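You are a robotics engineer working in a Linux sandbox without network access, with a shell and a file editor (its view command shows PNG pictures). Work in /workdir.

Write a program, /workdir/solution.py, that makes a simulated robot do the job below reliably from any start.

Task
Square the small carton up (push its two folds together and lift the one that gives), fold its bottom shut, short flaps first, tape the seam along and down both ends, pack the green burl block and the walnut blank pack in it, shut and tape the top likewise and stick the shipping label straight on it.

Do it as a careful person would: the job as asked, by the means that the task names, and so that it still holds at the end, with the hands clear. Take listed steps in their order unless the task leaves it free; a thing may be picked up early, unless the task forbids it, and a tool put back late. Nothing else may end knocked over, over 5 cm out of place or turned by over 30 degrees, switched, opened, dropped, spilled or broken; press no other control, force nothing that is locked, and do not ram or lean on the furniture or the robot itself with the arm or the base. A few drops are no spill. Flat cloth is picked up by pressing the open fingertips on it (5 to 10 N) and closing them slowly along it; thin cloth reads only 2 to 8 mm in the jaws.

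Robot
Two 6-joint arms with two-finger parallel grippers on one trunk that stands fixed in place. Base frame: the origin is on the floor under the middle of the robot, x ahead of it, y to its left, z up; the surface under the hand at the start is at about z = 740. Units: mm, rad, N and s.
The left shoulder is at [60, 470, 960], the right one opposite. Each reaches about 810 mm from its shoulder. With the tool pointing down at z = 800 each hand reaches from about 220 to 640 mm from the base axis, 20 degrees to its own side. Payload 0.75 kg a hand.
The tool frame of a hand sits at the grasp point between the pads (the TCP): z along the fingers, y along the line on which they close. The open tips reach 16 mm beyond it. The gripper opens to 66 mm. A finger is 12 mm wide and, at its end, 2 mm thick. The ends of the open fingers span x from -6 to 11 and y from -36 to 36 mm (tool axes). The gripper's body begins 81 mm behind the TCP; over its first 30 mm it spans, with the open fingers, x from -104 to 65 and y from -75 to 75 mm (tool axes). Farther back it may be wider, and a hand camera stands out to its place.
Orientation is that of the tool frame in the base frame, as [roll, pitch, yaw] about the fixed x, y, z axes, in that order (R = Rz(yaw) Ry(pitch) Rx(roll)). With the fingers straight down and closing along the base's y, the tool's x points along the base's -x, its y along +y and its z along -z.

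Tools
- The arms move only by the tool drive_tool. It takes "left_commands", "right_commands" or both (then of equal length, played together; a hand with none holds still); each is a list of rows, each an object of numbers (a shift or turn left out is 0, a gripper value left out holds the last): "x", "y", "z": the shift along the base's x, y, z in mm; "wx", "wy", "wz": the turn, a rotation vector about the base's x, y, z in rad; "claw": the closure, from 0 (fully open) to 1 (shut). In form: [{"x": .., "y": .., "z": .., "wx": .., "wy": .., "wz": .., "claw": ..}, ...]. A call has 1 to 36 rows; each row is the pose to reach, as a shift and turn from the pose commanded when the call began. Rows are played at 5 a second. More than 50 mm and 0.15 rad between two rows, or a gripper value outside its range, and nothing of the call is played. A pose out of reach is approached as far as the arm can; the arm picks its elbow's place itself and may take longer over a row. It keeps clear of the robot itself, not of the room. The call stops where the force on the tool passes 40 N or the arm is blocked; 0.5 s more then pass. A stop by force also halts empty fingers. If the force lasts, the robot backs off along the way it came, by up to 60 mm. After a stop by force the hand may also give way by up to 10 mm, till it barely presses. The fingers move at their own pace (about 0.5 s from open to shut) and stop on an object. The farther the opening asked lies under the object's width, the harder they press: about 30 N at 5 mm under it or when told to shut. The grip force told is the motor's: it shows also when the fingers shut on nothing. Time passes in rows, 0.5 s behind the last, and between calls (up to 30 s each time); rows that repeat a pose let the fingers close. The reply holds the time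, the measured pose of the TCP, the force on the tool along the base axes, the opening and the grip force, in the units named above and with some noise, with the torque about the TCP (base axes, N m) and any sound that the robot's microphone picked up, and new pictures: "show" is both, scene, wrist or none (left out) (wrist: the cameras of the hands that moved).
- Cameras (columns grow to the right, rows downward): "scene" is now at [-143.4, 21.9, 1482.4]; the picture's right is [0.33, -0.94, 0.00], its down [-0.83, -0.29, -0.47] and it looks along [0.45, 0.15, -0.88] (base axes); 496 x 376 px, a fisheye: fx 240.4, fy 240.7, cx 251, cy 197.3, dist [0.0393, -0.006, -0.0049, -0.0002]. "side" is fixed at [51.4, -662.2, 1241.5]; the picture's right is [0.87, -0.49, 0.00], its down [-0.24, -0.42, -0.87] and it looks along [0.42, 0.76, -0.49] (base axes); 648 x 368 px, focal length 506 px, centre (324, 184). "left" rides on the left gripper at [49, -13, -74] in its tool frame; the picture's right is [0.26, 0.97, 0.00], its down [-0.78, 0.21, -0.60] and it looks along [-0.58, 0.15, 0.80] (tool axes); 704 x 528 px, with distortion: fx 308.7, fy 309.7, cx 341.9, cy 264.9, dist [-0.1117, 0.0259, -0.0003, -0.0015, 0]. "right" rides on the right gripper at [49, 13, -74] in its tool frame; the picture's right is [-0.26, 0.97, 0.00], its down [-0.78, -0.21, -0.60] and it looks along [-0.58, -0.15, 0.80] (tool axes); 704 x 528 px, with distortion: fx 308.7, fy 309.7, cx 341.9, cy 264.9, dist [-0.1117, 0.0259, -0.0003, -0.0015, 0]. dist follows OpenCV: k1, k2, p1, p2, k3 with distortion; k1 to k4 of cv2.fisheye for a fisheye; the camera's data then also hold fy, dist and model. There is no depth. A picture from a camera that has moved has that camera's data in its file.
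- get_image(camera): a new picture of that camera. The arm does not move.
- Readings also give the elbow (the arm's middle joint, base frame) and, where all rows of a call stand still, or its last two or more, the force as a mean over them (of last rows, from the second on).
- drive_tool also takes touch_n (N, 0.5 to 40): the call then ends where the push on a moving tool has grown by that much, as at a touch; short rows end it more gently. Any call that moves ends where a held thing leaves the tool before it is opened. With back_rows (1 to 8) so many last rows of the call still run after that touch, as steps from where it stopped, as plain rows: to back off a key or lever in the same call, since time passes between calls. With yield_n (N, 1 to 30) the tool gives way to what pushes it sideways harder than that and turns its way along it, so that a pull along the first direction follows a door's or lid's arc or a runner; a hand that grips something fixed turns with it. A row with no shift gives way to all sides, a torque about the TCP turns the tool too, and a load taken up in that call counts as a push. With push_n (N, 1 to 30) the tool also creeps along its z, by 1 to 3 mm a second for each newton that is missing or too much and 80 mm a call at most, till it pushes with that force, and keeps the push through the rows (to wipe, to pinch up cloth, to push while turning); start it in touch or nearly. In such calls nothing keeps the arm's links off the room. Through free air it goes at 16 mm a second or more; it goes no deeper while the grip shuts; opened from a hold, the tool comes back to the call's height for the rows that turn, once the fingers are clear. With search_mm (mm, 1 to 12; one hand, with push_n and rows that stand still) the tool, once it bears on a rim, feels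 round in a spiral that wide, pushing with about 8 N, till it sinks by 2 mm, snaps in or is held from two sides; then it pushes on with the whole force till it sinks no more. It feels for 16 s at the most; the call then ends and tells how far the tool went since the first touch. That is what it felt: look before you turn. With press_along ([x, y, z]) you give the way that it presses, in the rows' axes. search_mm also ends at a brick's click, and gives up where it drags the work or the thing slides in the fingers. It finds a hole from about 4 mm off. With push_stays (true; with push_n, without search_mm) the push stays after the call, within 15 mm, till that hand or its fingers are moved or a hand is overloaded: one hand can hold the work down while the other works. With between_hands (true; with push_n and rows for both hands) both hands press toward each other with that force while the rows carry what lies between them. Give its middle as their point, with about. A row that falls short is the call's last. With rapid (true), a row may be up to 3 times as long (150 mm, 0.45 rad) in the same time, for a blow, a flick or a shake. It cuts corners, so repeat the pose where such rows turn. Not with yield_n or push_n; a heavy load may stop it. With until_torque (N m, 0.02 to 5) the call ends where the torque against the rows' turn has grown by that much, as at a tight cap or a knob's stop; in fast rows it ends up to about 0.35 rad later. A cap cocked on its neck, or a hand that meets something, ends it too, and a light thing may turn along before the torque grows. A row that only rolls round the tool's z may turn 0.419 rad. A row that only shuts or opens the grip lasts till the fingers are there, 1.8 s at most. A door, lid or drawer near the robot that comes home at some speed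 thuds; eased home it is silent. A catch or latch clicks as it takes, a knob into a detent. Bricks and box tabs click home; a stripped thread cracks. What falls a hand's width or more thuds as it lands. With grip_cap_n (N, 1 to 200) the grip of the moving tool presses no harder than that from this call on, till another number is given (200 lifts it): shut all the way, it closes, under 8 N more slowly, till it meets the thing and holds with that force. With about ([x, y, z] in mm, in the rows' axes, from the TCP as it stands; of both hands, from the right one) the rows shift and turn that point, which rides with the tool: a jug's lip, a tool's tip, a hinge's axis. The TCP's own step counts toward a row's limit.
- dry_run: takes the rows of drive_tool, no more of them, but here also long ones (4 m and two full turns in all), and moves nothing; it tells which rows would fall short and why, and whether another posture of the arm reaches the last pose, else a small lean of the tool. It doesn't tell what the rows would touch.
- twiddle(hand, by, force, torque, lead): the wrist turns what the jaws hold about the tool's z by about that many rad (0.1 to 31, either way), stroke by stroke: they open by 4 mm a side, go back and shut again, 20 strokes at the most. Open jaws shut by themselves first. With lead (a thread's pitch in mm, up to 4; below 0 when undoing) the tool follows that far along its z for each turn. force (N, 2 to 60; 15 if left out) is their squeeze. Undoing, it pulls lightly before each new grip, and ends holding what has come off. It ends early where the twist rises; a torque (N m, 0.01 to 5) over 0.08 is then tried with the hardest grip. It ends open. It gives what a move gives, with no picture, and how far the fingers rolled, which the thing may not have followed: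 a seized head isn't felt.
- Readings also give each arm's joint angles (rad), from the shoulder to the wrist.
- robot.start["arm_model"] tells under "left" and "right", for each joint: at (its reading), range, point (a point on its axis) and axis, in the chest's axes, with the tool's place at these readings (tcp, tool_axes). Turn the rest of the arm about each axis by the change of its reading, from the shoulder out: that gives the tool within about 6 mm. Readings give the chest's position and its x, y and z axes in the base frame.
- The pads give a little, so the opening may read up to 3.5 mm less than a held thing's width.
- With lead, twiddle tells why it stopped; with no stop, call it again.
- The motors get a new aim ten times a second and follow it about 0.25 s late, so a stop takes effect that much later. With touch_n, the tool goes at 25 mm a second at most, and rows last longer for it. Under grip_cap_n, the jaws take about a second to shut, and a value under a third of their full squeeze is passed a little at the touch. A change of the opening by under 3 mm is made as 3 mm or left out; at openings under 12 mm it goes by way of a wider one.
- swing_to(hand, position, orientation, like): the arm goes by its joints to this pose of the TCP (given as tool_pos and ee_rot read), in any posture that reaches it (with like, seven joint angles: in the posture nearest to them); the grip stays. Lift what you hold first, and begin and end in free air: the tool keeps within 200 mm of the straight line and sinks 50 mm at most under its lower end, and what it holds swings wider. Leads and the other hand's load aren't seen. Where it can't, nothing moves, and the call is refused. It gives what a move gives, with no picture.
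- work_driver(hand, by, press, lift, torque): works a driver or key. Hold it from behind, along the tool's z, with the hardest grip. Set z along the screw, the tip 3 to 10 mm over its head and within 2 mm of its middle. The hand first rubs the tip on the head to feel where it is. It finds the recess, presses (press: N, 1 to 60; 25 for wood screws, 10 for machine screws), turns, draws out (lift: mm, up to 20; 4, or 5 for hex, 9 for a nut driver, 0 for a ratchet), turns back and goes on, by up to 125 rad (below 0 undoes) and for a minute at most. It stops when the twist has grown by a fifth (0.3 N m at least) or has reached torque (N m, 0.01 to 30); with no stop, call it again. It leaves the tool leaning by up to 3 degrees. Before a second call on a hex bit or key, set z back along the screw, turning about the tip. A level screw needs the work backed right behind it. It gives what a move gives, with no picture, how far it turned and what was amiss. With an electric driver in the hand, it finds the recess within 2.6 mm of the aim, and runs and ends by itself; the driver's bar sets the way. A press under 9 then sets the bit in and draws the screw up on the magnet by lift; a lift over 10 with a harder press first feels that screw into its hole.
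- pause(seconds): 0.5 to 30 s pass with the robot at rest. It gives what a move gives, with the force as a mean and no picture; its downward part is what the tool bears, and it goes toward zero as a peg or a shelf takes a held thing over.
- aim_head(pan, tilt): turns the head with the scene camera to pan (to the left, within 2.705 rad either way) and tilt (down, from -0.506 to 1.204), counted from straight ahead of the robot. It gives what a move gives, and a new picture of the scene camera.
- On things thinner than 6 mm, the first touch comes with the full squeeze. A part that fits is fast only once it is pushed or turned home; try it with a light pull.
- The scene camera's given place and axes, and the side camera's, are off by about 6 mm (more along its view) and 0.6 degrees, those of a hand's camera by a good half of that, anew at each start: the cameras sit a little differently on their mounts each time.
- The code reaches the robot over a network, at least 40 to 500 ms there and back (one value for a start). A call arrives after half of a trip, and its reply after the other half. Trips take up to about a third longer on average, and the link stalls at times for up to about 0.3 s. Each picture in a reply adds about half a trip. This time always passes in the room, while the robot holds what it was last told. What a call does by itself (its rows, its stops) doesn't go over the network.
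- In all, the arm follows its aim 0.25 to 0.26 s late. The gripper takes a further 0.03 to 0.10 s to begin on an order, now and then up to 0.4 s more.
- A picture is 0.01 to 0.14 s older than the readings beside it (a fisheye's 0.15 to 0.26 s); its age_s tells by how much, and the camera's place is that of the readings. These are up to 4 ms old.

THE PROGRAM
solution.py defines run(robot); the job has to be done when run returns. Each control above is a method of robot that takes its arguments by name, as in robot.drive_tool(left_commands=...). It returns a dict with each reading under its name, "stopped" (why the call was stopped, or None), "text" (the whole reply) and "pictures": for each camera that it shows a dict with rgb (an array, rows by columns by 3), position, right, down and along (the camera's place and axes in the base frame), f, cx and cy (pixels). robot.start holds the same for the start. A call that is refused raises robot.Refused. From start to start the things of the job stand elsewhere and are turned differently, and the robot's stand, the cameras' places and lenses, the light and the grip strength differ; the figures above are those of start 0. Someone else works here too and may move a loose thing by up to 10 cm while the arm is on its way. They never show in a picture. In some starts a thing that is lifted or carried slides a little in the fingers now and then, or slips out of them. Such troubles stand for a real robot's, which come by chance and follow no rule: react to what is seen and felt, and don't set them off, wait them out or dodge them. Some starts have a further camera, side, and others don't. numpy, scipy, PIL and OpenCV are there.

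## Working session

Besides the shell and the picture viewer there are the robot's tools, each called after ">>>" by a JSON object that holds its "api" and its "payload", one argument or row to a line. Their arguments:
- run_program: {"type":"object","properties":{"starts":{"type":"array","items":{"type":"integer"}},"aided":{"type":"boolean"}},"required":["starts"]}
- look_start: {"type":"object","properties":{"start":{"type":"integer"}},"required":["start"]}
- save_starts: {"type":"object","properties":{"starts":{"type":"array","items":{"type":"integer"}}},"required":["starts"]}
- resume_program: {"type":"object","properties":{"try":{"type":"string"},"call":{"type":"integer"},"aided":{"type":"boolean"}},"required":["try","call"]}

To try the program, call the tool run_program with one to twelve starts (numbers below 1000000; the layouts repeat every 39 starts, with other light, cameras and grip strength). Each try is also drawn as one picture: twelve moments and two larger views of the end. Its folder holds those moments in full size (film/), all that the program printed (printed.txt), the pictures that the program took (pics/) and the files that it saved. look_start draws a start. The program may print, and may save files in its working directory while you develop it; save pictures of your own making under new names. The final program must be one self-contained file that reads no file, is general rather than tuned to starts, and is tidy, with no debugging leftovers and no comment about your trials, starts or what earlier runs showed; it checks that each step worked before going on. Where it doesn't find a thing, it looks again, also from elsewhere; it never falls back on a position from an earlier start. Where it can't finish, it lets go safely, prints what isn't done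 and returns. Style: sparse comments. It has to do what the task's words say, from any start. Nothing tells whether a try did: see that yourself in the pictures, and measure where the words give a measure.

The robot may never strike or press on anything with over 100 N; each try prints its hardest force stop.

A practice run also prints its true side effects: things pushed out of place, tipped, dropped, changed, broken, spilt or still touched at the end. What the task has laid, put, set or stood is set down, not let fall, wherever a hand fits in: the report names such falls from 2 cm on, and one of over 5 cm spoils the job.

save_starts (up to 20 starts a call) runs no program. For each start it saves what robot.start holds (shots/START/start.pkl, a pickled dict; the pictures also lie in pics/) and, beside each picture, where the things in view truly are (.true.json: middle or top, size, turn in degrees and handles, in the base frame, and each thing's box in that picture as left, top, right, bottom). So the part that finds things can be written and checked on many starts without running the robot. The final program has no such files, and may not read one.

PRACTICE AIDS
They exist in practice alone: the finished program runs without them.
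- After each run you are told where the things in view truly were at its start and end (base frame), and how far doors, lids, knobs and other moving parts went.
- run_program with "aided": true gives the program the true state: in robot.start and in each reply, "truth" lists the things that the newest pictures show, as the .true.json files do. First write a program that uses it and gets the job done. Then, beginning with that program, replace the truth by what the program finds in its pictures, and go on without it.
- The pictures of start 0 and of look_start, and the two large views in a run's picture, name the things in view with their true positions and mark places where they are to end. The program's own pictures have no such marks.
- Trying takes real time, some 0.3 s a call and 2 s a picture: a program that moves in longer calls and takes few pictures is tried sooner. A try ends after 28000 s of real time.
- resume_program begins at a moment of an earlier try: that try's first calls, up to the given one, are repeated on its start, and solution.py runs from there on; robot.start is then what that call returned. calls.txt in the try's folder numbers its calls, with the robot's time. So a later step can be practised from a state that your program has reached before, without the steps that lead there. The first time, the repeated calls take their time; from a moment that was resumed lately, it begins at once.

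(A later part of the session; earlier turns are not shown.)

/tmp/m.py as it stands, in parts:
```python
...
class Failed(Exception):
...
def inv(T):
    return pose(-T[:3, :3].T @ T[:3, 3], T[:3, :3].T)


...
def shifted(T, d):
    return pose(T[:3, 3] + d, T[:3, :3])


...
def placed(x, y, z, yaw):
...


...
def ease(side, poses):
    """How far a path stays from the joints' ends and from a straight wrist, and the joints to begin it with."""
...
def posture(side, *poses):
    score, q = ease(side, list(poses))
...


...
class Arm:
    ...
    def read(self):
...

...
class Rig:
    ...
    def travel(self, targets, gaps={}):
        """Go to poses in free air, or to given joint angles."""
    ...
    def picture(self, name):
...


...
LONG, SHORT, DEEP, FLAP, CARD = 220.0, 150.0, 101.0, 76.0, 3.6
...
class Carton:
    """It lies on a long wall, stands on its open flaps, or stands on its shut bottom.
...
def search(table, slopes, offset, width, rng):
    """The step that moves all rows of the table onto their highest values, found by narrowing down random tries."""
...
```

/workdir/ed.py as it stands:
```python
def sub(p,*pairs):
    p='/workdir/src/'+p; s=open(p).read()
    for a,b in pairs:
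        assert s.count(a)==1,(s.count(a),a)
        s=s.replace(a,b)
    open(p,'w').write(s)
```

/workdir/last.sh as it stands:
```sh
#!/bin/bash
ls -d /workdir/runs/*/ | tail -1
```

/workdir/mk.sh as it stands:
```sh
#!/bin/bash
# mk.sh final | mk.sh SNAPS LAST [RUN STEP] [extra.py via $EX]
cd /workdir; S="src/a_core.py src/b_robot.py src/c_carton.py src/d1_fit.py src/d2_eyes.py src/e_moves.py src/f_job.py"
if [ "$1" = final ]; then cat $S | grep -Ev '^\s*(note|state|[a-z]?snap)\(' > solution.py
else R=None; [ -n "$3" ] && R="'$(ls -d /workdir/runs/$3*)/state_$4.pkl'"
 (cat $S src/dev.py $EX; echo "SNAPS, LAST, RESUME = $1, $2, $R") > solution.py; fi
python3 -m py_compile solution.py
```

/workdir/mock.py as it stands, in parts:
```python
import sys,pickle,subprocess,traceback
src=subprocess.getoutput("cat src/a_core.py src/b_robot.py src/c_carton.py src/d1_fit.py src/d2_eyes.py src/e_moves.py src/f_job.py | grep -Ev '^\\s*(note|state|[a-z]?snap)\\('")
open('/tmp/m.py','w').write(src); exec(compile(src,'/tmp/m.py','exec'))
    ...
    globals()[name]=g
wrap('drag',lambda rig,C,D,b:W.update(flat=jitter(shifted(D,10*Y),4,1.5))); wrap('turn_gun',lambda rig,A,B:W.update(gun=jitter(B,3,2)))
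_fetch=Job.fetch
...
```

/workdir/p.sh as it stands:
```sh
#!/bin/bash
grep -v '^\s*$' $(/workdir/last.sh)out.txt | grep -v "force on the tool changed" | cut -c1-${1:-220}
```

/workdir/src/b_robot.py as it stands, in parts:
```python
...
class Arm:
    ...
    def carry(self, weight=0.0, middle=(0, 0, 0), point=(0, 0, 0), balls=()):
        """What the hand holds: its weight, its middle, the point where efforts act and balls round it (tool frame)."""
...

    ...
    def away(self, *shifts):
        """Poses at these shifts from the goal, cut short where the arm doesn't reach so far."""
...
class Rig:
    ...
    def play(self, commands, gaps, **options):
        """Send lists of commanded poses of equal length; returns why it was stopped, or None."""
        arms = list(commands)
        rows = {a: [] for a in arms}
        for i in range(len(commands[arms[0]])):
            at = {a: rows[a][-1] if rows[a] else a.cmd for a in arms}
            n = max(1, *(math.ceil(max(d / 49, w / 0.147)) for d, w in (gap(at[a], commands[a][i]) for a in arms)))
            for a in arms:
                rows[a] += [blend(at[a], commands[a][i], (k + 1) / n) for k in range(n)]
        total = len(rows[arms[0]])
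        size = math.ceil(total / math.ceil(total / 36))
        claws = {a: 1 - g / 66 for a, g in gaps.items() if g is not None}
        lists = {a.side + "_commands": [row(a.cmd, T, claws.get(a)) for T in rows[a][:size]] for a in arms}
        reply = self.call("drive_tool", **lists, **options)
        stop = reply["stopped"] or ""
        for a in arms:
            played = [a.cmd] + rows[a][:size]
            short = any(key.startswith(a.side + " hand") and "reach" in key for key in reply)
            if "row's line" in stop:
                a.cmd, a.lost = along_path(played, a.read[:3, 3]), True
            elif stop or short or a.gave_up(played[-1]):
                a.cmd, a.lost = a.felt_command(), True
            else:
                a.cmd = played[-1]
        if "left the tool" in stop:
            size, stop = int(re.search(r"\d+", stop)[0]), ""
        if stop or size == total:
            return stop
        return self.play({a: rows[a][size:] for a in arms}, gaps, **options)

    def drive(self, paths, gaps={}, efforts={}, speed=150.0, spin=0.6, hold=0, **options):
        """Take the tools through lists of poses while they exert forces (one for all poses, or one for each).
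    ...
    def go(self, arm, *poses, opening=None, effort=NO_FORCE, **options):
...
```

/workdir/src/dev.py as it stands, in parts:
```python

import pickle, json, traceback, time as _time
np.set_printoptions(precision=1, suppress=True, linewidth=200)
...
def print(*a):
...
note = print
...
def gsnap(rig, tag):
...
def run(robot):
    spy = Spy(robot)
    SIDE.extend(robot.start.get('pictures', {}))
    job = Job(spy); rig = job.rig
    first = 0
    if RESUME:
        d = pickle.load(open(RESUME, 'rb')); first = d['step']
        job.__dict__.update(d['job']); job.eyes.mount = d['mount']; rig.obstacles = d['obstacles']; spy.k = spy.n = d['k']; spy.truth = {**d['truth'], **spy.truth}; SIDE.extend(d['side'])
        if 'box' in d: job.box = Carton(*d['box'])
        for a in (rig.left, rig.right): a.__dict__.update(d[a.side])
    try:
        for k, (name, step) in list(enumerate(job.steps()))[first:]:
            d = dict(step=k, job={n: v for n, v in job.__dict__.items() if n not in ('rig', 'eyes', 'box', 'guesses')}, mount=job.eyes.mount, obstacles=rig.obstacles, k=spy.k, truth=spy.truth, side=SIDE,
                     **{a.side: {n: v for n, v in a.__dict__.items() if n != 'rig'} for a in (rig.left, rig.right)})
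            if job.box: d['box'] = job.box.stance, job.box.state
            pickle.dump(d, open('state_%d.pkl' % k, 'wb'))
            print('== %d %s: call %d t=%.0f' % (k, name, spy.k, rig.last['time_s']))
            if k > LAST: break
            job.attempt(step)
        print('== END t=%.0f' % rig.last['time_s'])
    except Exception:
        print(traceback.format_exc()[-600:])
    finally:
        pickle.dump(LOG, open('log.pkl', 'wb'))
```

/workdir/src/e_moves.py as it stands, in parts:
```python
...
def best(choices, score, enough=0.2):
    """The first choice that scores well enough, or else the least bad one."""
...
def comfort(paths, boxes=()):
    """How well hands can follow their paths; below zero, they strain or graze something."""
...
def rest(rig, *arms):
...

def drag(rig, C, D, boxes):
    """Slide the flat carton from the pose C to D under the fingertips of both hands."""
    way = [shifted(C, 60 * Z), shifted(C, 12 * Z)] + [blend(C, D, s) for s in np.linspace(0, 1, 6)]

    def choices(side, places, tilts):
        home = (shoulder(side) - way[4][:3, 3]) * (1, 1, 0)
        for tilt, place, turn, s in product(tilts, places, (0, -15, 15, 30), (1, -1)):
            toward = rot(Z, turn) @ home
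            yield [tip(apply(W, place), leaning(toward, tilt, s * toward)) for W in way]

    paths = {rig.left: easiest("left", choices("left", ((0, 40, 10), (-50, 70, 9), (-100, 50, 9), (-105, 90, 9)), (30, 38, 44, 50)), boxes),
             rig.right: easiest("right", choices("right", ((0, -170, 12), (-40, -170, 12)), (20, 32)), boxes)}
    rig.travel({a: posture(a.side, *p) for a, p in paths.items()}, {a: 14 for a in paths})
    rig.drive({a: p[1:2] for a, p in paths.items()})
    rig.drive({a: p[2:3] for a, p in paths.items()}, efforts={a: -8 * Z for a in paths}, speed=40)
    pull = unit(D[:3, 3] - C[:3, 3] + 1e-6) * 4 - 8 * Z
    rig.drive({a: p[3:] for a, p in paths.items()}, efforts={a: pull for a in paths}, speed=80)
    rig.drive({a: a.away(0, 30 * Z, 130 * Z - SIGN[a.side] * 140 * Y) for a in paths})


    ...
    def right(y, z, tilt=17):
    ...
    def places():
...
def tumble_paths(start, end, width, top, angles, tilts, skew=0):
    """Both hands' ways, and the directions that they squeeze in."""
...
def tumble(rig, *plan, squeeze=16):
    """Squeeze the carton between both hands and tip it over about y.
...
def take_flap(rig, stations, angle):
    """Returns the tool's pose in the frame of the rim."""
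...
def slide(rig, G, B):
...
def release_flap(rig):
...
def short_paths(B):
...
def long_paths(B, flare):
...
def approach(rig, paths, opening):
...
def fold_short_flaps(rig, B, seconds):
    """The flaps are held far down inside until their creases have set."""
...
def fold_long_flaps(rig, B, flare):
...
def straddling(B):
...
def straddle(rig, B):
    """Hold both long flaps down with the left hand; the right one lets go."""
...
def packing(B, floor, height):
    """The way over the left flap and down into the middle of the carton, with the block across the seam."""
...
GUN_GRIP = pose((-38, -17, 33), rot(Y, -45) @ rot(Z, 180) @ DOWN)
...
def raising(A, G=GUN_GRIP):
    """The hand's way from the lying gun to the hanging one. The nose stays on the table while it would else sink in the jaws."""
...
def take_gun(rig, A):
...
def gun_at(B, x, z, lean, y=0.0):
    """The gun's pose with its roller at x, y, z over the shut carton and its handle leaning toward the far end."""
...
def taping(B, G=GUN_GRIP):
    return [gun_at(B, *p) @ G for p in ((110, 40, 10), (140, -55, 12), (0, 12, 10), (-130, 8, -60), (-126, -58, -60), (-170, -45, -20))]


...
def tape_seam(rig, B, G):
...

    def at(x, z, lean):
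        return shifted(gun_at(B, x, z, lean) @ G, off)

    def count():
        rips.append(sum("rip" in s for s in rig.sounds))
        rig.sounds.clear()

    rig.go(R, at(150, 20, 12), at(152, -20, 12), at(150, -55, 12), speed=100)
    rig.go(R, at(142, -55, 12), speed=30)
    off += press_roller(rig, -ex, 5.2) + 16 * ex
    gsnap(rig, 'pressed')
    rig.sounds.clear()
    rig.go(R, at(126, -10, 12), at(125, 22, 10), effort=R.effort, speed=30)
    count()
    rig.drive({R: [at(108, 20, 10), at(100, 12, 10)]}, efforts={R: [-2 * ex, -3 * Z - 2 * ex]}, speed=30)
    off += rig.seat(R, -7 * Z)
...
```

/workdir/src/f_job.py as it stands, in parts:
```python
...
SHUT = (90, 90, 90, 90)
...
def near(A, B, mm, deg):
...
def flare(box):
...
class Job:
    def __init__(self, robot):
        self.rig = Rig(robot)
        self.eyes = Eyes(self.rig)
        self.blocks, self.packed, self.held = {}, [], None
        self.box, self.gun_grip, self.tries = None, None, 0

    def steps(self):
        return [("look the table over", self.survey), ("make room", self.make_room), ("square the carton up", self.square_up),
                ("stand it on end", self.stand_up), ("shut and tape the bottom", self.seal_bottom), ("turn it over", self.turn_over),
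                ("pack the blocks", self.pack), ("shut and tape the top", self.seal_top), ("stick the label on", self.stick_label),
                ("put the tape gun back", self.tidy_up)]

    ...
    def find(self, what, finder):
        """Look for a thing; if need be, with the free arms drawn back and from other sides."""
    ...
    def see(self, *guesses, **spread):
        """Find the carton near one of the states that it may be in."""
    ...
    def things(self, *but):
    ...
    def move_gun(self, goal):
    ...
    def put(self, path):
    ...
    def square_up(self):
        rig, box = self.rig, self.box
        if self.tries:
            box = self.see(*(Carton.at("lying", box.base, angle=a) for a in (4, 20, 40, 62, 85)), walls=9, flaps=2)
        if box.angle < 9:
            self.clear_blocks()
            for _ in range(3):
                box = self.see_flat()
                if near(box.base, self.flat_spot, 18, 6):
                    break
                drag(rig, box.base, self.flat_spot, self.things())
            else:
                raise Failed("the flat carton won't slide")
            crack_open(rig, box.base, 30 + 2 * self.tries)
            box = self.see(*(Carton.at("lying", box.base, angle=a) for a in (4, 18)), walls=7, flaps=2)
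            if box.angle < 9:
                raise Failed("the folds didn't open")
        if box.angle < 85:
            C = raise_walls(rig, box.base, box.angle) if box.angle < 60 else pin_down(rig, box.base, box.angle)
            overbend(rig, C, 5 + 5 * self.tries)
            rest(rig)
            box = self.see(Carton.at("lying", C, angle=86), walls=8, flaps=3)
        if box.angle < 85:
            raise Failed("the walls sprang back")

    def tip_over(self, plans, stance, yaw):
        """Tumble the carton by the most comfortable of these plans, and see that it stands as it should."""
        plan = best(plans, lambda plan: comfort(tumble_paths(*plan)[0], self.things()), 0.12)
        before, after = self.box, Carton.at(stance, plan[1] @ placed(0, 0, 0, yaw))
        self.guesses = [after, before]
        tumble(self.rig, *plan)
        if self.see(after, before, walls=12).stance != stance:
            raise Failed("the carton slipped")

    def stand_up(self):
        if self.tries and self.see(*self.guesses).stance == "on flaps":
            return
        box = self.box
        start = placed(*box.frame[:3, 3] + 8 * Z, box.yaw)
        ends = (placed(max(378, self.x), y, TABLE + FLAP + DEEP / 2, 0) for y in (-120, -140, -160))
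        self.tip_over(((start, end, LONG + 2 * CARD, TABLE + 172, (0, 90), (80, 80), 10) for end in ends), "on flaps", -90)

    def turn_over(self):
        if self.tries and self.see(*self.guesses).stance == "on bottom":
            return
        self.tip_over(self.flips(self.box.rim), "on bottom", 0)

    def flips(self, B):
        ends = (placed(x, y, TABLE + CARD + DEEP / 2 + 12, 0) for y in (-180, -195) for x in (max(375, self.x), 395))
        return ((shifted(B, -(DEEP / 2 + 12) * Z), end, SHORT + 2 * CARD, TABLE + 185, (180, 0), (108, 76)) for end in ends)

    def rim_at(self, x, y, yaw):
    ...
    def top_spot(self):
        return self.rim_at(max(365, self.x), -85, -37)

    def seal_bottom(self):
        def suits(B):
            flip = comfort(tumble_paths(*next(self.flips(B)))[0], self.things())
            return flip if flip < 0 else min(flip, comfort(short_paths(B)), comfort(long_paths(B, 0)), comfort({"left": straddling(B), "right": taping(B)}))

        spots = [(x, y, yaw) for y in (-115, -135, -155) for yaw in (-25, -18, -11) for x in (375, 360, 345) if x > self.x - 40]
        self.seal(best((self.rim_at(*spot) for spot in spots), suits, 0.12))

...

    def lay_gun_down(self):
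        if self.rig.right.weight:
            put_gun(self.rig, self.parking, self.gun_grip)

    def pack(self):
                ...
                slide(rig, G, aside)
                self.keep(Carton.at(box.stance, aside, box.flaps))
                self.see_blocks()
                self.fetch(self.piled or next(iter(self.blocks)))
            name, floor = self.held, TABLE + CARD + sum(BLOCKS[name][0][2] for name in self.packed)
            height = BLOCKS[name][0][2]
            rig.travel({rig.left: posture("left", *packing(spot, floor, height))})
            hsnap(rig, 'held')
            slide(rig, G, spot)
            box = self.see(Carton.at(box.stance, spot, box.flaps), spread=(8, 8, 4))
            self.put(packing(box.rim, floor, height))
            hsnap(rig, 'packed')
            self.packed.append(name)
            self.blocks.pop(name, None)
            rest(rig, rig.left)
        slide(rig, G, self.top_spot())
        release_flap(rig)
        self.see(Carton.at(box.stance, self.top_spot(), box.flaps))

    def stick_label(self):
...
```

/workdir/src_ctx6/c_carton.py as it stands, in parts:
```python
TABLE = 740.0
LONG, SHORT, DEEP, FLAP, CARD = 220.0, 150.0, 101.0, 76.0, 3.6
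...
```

```bash
cd /workdir && cat > /tmp/e.py <<'E'
from ed import sub
sub('b_robot.py',('''        if "left the tool" in stop:
            size, stop = int(re.search(r"\\d+", stop)[0]), ""
''','''        if "left the tool" in stop:
            for a in arms:
                if a.weight and a.opening < 12:
                    a.carry()
                    return f"the {a.side} hand lost what it held"
            size, stop = int(re.search(r"\\d+", stop)[0]), ""
'''))
sub('f_job.py',('''    def turn_over(self):
        if self.tries and self.see(*self.guesses).stance == "on bottom":
            return
        self.tip_over(self.flips(self.box.rim), "on bottom", 0)
''','''    def turn_over(self):
        if self.tries and self.see(*self.guesses).stance == "on bottom":
            return
        if max(map(self.handy, self.flips(self.box.rim))) < 0:
            start, end = (shifted(B, -DEEP / 2 * Z) for B in (self.box.rim, self.rim_at(max(350, self.x), -140, -10)))
            self.tip_over(((start, end, SHORT + 2 * CARD, start[2, 3] + 15, (a, a), (80, 80)) for a in (90, 60, 120, 30)), "on flaps", 0)
        self.tip_over(self.flips(self.box.rim), "on bottom", 0)
'''),
('''    def tip_over(self, plans, stance, yaw):
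        """Tumble the carton by the most comfortable of these plans, and see that it stands as it should."""
        plan = best(plans, lambda plan: comfort(tumble_paths(*plan)[0], self.things()), 0.12)
        before, after = self.box, Carton.at(stance, plan[1] @ placed(0, 0, 0, yaw))
''','''    def handy(self, plan):
        return comfort(tumble_paths(*plan)[0], self.things())

    def tip_over(self, plans, stance, yaw):
        """Tumble the carton by the most comfortable of these plans, and see that it stands as it should."""
        plan, before = best(plans, self.handy, 0.12), self.box
        after = Carton.at(stance, plan[1] @ placed(0, 0, 0, yaw), before.flaps * (stance == before.stance))
'''),
('''            flip = comfort(tumble_paths(*next(self.flips(B)))[0], self.things())
''','''            flip = self.handy(next(self.flips(B @ placed(8, 0, 0, -7))))
'''),
('''for yaw in (-25, -18, -11) for x''','''for yaw in (-20, -14, -8) for x'''),
('''        if self.tries:
            box = self.see(*(Carton.at(box.stance, box.base, (a, b, a, b)) for a, b in ((-25, 0), (0, 85), (45, 85))), flaps=18)
        if not near(box.rim, spot, 22, 7):
            slide(rig, take_flap(rig, [box.rim, spot], box.flaps[0]), spot)
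            release_flap(rig)
            box = self.see(Carton.at(box.stance, spot, box.flaps))
        fold_short_flaps(rig, box.rim, 12 + 4 * self.tries)
        approach(rig, long_paths(box.rim, flare(box)), 30)
        box = self.see(Carton.at(box.stance, box.base, (box.flaps[0], 88, box.flaps[2], 88)), spread=(8, 8, 4))
        if box.flaps[1::2].min() < 76:
            raise Failed("the short flaps sprang back")
        fold_long_flaps(rig, box.rim, flare(box))
        box = self.see(Carton.at(box.stance, box.base, SHUT), spread=(8, 8, 4), flaps=2)
        straddle(rig, box.rim)
        rest(rig, rig.right)
        self.gun = self.find("the tape gun", find_gun)
        box = self.see(box, spread=(6, 6, 3), flaps=2)
        take_gun(rig, self.gun)
        self.gun_grip = GUN_GRIP
        path''','''        if self.tries:
            box = self.see(*(Carton.at(box.stance, box.base, (a, b, a, b)) for a, b in ((-25, 0), (0, 85), (50, 85), (90, 90))), flaps=18)
        if box.flaps[::2].max() < 30:
            if not near(box.rim, spot, 18, 6):
                self.lead(take_flap(rig, [box.rim, spot], box.flaps[0]), spot)
                release_flap(rig)
                box = self.see(self.box, spread=(8, 8, 4))
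            fold_short_flaps(rig, box.rim, 12 + 4 * self.tries)
            approach(rig, long_paths(box.rim, flare(box)), 30)
            box = self.see(Carton.at(box.stance, box.base, (box.flaps[0], 88, box.flaps[2], 88)), spread=(8, 8, 4))
            if box.flaps[1::2].min() < 76:
                raise Failed("the short flaps sprang back")
        if box.flaps[::2].min() < 80:
            fold_long_flaps(rig, box.rim, flare(box))
            box = self.see(Carton.at(box.stance, box.base, SHUT), spread=(8, 8, 4), flaps=2)
        straddle(rig, box.rim)
        rest(rig, rig.right)
        box = self.see(box, spread=(6, 6, 3), flaps=2)
        self.fetch_gun()
        path'''),
('''    def lay_gun_down(self):''','''    def lead(self, G, spot):
        """Slide the carton by its flap till it is seen at the spot; returns the grip as it then is."""
        for _ in range(3):
            slide(self.rig, G, spot)
            box = self.see(Carton.at(self.box.stance, spot, self.box.flaps))
            G = inv(box.rim) @ self.rig.right.goal
            if near(box.rim, spot, 8, 3):
                break
        return G

    def fetch_gun(self):
        rig = self.rig
        for _ in range(4):
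            try:
                self.gun = self.find("the tape gun", find_gun)
                if ease("right", raising(self.gun))[0] < 0:
                    self.move_gun(self.parking)
                take_gun(rig, self.gun)
                self.gun_grip = GUN_GRIP
                return
            except Failed as why:
                note('  %s' % why)
                trouble = why
                if rig.right.weight:
                    break
                rig.go(rig.right, *rig.right.away(0, 70 * Z), opening=56)
                rest(rig, rig.right)
        raise trouble

    def lay_gun_down(self):'''),
('''            slide(rig, G, spot)
            box = self.see(Carton.at(box.stance, spot, box.flaps), spread=(8, 8, 4))
            self.put(packing(box.rim, floor, height))
''','''            G = self.lead(G, spot)
            self.put(packing(self.box.rim, floor, height))
'''),
('''        slide(rig, G, self.top_spot())
        release_flap(rig)
        self.see(Carton.at(box.stance, self.top_spot(), box.flaps))
''','''        self.lead(G, self.top_spot())
        release_flap(rig)
        self.see(self.box, spread=(8, 8, 4))
'''),
('''        self.box, self.gun_grip, self.tries = None, None, 0''','''        self.box, self.gun_grip, self.tries = None, GUN_GRIP, 0'''),
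('''        return self.rim_at(max(365, self.x), -85, -37)''','''        return self.rim_at(max(365, self.x), -85, -33)'''),
)
E
python3 /tmp/e.py && python3 mock.py 1 0 3 7 12 32 35 && ./mk.sh 1 9 068 4
```

```text
0  tongue left pack/take_block -7; feeder left pack/take_block 2;
3 P FAIL the right hand can't reach [ 568. -179. 1109.] in seal_bottom/seal/tape_seam/go/drive/commands margin left seal_bottom/fold_short_flaps/approach/travel 2;
7 P margin right seal_top/fold_short_flaps/approach/travel 0;
12 
32 
35 P feeder left drag/travel 0; feeder left drag -24; tongue left drag -2; platform left drag -7; green left stand_up/tumble -3; tongue left turn_over/tumble 1;
```

```bash
cd /workdir && cat > /tmp/e.py <<'E'
from ed import sub
sub('e_moves.py',('''for p in ((110, 40, 10), (140, -55, 12),''','''for p in ((110, 40, 10), (150, 15, 12), (152, -55, 12),'''),
('''rig.go(R, at(150, 20, 12), at(152, -20, 12), at(150, -55, 12), speed=100)''','''rig.go(R, at(146, 18, 12), at(150, -20, 12), at(150, -55, 12), speed=100)'''))
E
python3 /tmp/e.py && (python3 mock.py 1 $(seq 0 19) > /tmp/m1.txt & python3 mock.py 2 $(seq 20 38) > /tmp/m2.txt; wait); cat /tmp/m1.txt /tmp/m2.txt | awk 'NF>2' | cut -c1-260; ./mk.sh 1 9 068 4
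```

```text
0  tongue left pack/take_block -7; feeder left pack/take_block 2;
1 P green left stand_up/tumble -3;
3 P FAIL the left hand can't reach [ 226. -139. 1028.] in seal_bottom/seal/fold_short_flaps/approach
4 P margin right seal_top/fold_short_flaps/approach/travel 3;
5  tongue left pack/take_block -3;
6 P margin right seal_top/fold_short_flaps/approach/travel 3;
7 P margin right seal_top/fold_short_flaps/approach/travel 3;
8 P margin right seal_top/fold_short_flaps/approach/travel 1;
9 P tongue left pack/take_block 0;
10 P margin right seal_top/fold_short_flaps/approach/travel 1;
12  margin right seal_top/fold_short_flaps/approach/travel 3;
14  tongue left pack/take_block -14; feeder left pack/take_block 3;
16  margin right seal_top/fold_short_flaps/approach/travel 1;
17 P platform right seal_top/tape_seam 2;
18  margin right seal_top/fold_short_flaps/approach/travel 1;
19 P green left turn_over/tumble 1;
20  margin right seal_top/fold_short_flaps/approach/travel 1;
21  margin left pack/take_block/travel -0; margin left pack/take_block -2;
22 P FAIL the right hand can't reach [ 468. -132. 1028.] in seal_bottom/seal/fold_short_flaps/approach tongue left make_room/clear_blocks/take_block -9; feeder left make_room/clear_blocks/take_block -0; platform left drag -0;
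23  tongue left pack/take_block -9;
25 P margin right seal_top/fold_short_flaps/approach/travel 0;
27  margin left pack/take_block/travel 1; margin left pack/take_block -0;
28  margin right seal_top/fold_short_flaps/approach/travel 1;
29  margin left seal_bottom/fold_short_flaps/approach/travel 1; margin left pack/take_block/travel -3; margin left pack/take_block -4;
30 P platform left drag -12; platform right seal_top/tape_seam -2;
33 P margin right seal_top/fold_short_flaps/approach/travel 1;
34 P platform right seal_top/tape_seam 0;
35 P feeder left drag/travel 0; feeder left drag -24; tongue left drag -2; platform left drag -7; green left stand_up/tumble -3; tongue left turn_over/tumble 1;
38 P platform right seal_top/tape_seam 3;
```

>>> {"api": "resume_program", "payload": {
  "try": "068_start32",
  "call": 102,
  "aided": true
}}

```text
start 32: the program ran to its end; ended at 484 s after 118 calls; force stops 0; side effects: none; picture: runs/072_start32/film.png
truly, at the start (base frame, mm): small carton middle [417.0, -20.0, 742.0], turned -84.0 degrees; green burl block middle [390.0, 190.0, 757.0], turned -5.0 degrees; small carton inside top [373.0, -24.0, 818.0], turned -84.0 degrees; walnut blank pack middle [404.0, 340.0, 751.0], turned 96.0 degrees; shipping label middle [584.0, 305.0, 815.0], turned -118.0 degrees; small carton front bottom flap middle [329.0, -29.0, 742.0], turned to 0.0 degrees (shut 90.0, open 0.0); small carton left bottom flap middle [329.0, 6.0, 748.0], turned to 0.0 degrees (shut 90.0, open 0.0); small carton back bottom flap middle [345.0, -178.0, 751.0], turned to 0.0 degrees (shut 90.0, open 0.0); small carton left wall middle [413.0, 15.0, 748.0], turned to 2.0 degrees (shut 90.0, open 0.0); maple pen blank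 middle [397.0, 465.0, 785.0], turned -90.0 degrees; small carton back wall middle [433.0, -169.0, 751.0], turned to 178.0 degrees (shut 90.0, open 0.0); maple pen blank middle [397.0, 510.0, 785.0], turned -90.0 degrees; label feeder middle [607.0, 292.0, 777.0], turned -118.0 degrees; blue sealing ring middle [331.0, 481.0, 767.0], turned -90.0 degrees; small carton left top flap middle [498.0, 24.0, 748.0], turned to 0.0 degrees (shut 90.0, open 0.0); small carton front top flap middle [505.0, -10.0, 742.0], turned to 0.0 degrees (shut 90.0, open 0.0)
truly, at the end (base frame, mm): small carton middle [246.0, -43.0, 866.0], turned -56.0 degrees; green burl block middle [388.0, 268.0, 757.0], turned -1.0 degrees; small carton inside top [310.0, 0.0, 911.0], turned -56.0 degrees; walnut blank pack middle [406.0, 357.0, 751.0], turned 92.0 degrees; shipping label middle [584.0, 305.0, 815.0], turned -118.0 degrees; maple pen blank middle [397.0, 465.0, 785.0], turned -90.0 degrees; blue sealing ring middle [331.0, 481.0, 767.0], turned -90.0 degrees; maple pen blank middle [397.0, 510.0, 785.0], turned -90.0 degrees; blue sealing ring middle [331.0, 537.0, 767.0], turned -90.0 degrees; maple pen blank middle [397.0, 555.0, 785.0], turned -90.0 degrees; wide steel washer middle [331.0, 593.0, 767.0], turned -90.0 degrees; push-in hose tail middle [397.0, 598.0, 769.0], turned -90.0 degrees; fittings board middle [365.0, 590.0, 755.0], turned -90.0 degrees; small carton left wall middle [249.0, 90.0, 866.0], turned to 88.2 degrees (shut 90.0, open 0.0); small carton left bottom flap middle [269.0, 58.0, 913.0], turned to 89.8 degrees (shut 90.0, open 0.0); wide steel washer middle [331.0, 649.0, 767.0], turned -90.0 degrees
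truly, parts that move: small carton front bottom flap turns from 90 (shut) to 0 (open) degrees: 0 at the start, -3.5 to 90.3 on the way, 89.9 at the end; small carton left bottom flap turns from 90 (shut) to 0 (open) degrees: 0 at the start, -0.1 to 145.1 on the way, 89.8 at the end; small carton back bottom flap turns from 90 (shut) to 0 (open) degrees: 0 at the start, -2.4 to 90.3 on the way, 90.1 at the end; small carton left wall turns from 90 (shut) to 0 (open) degrees: 2 at the start, 2 to 98.1 on the way, 88.2 at the end; small carton back wall turns from 90 (shut) to 0 (open) degrees: 178 at the start, 81.9 to 178 on the way, 91.8 at the end; small carton left top flap turns from 90 (shut) to 0 (open) degrees: 0 at the start, 0 to 0.1 on the way, 0.1 at the end; small carton front top flap turns from 90 (shut) to 0 (open) degrees: 0 at the start, -3.8 to 3.9 on the way, -0.6 at the end; small carton right bottom flap turns from 90 (shut) to 0 (open) degrees: 0 at the start, 0 to 145.4 on the way, 89.8 at the end
```

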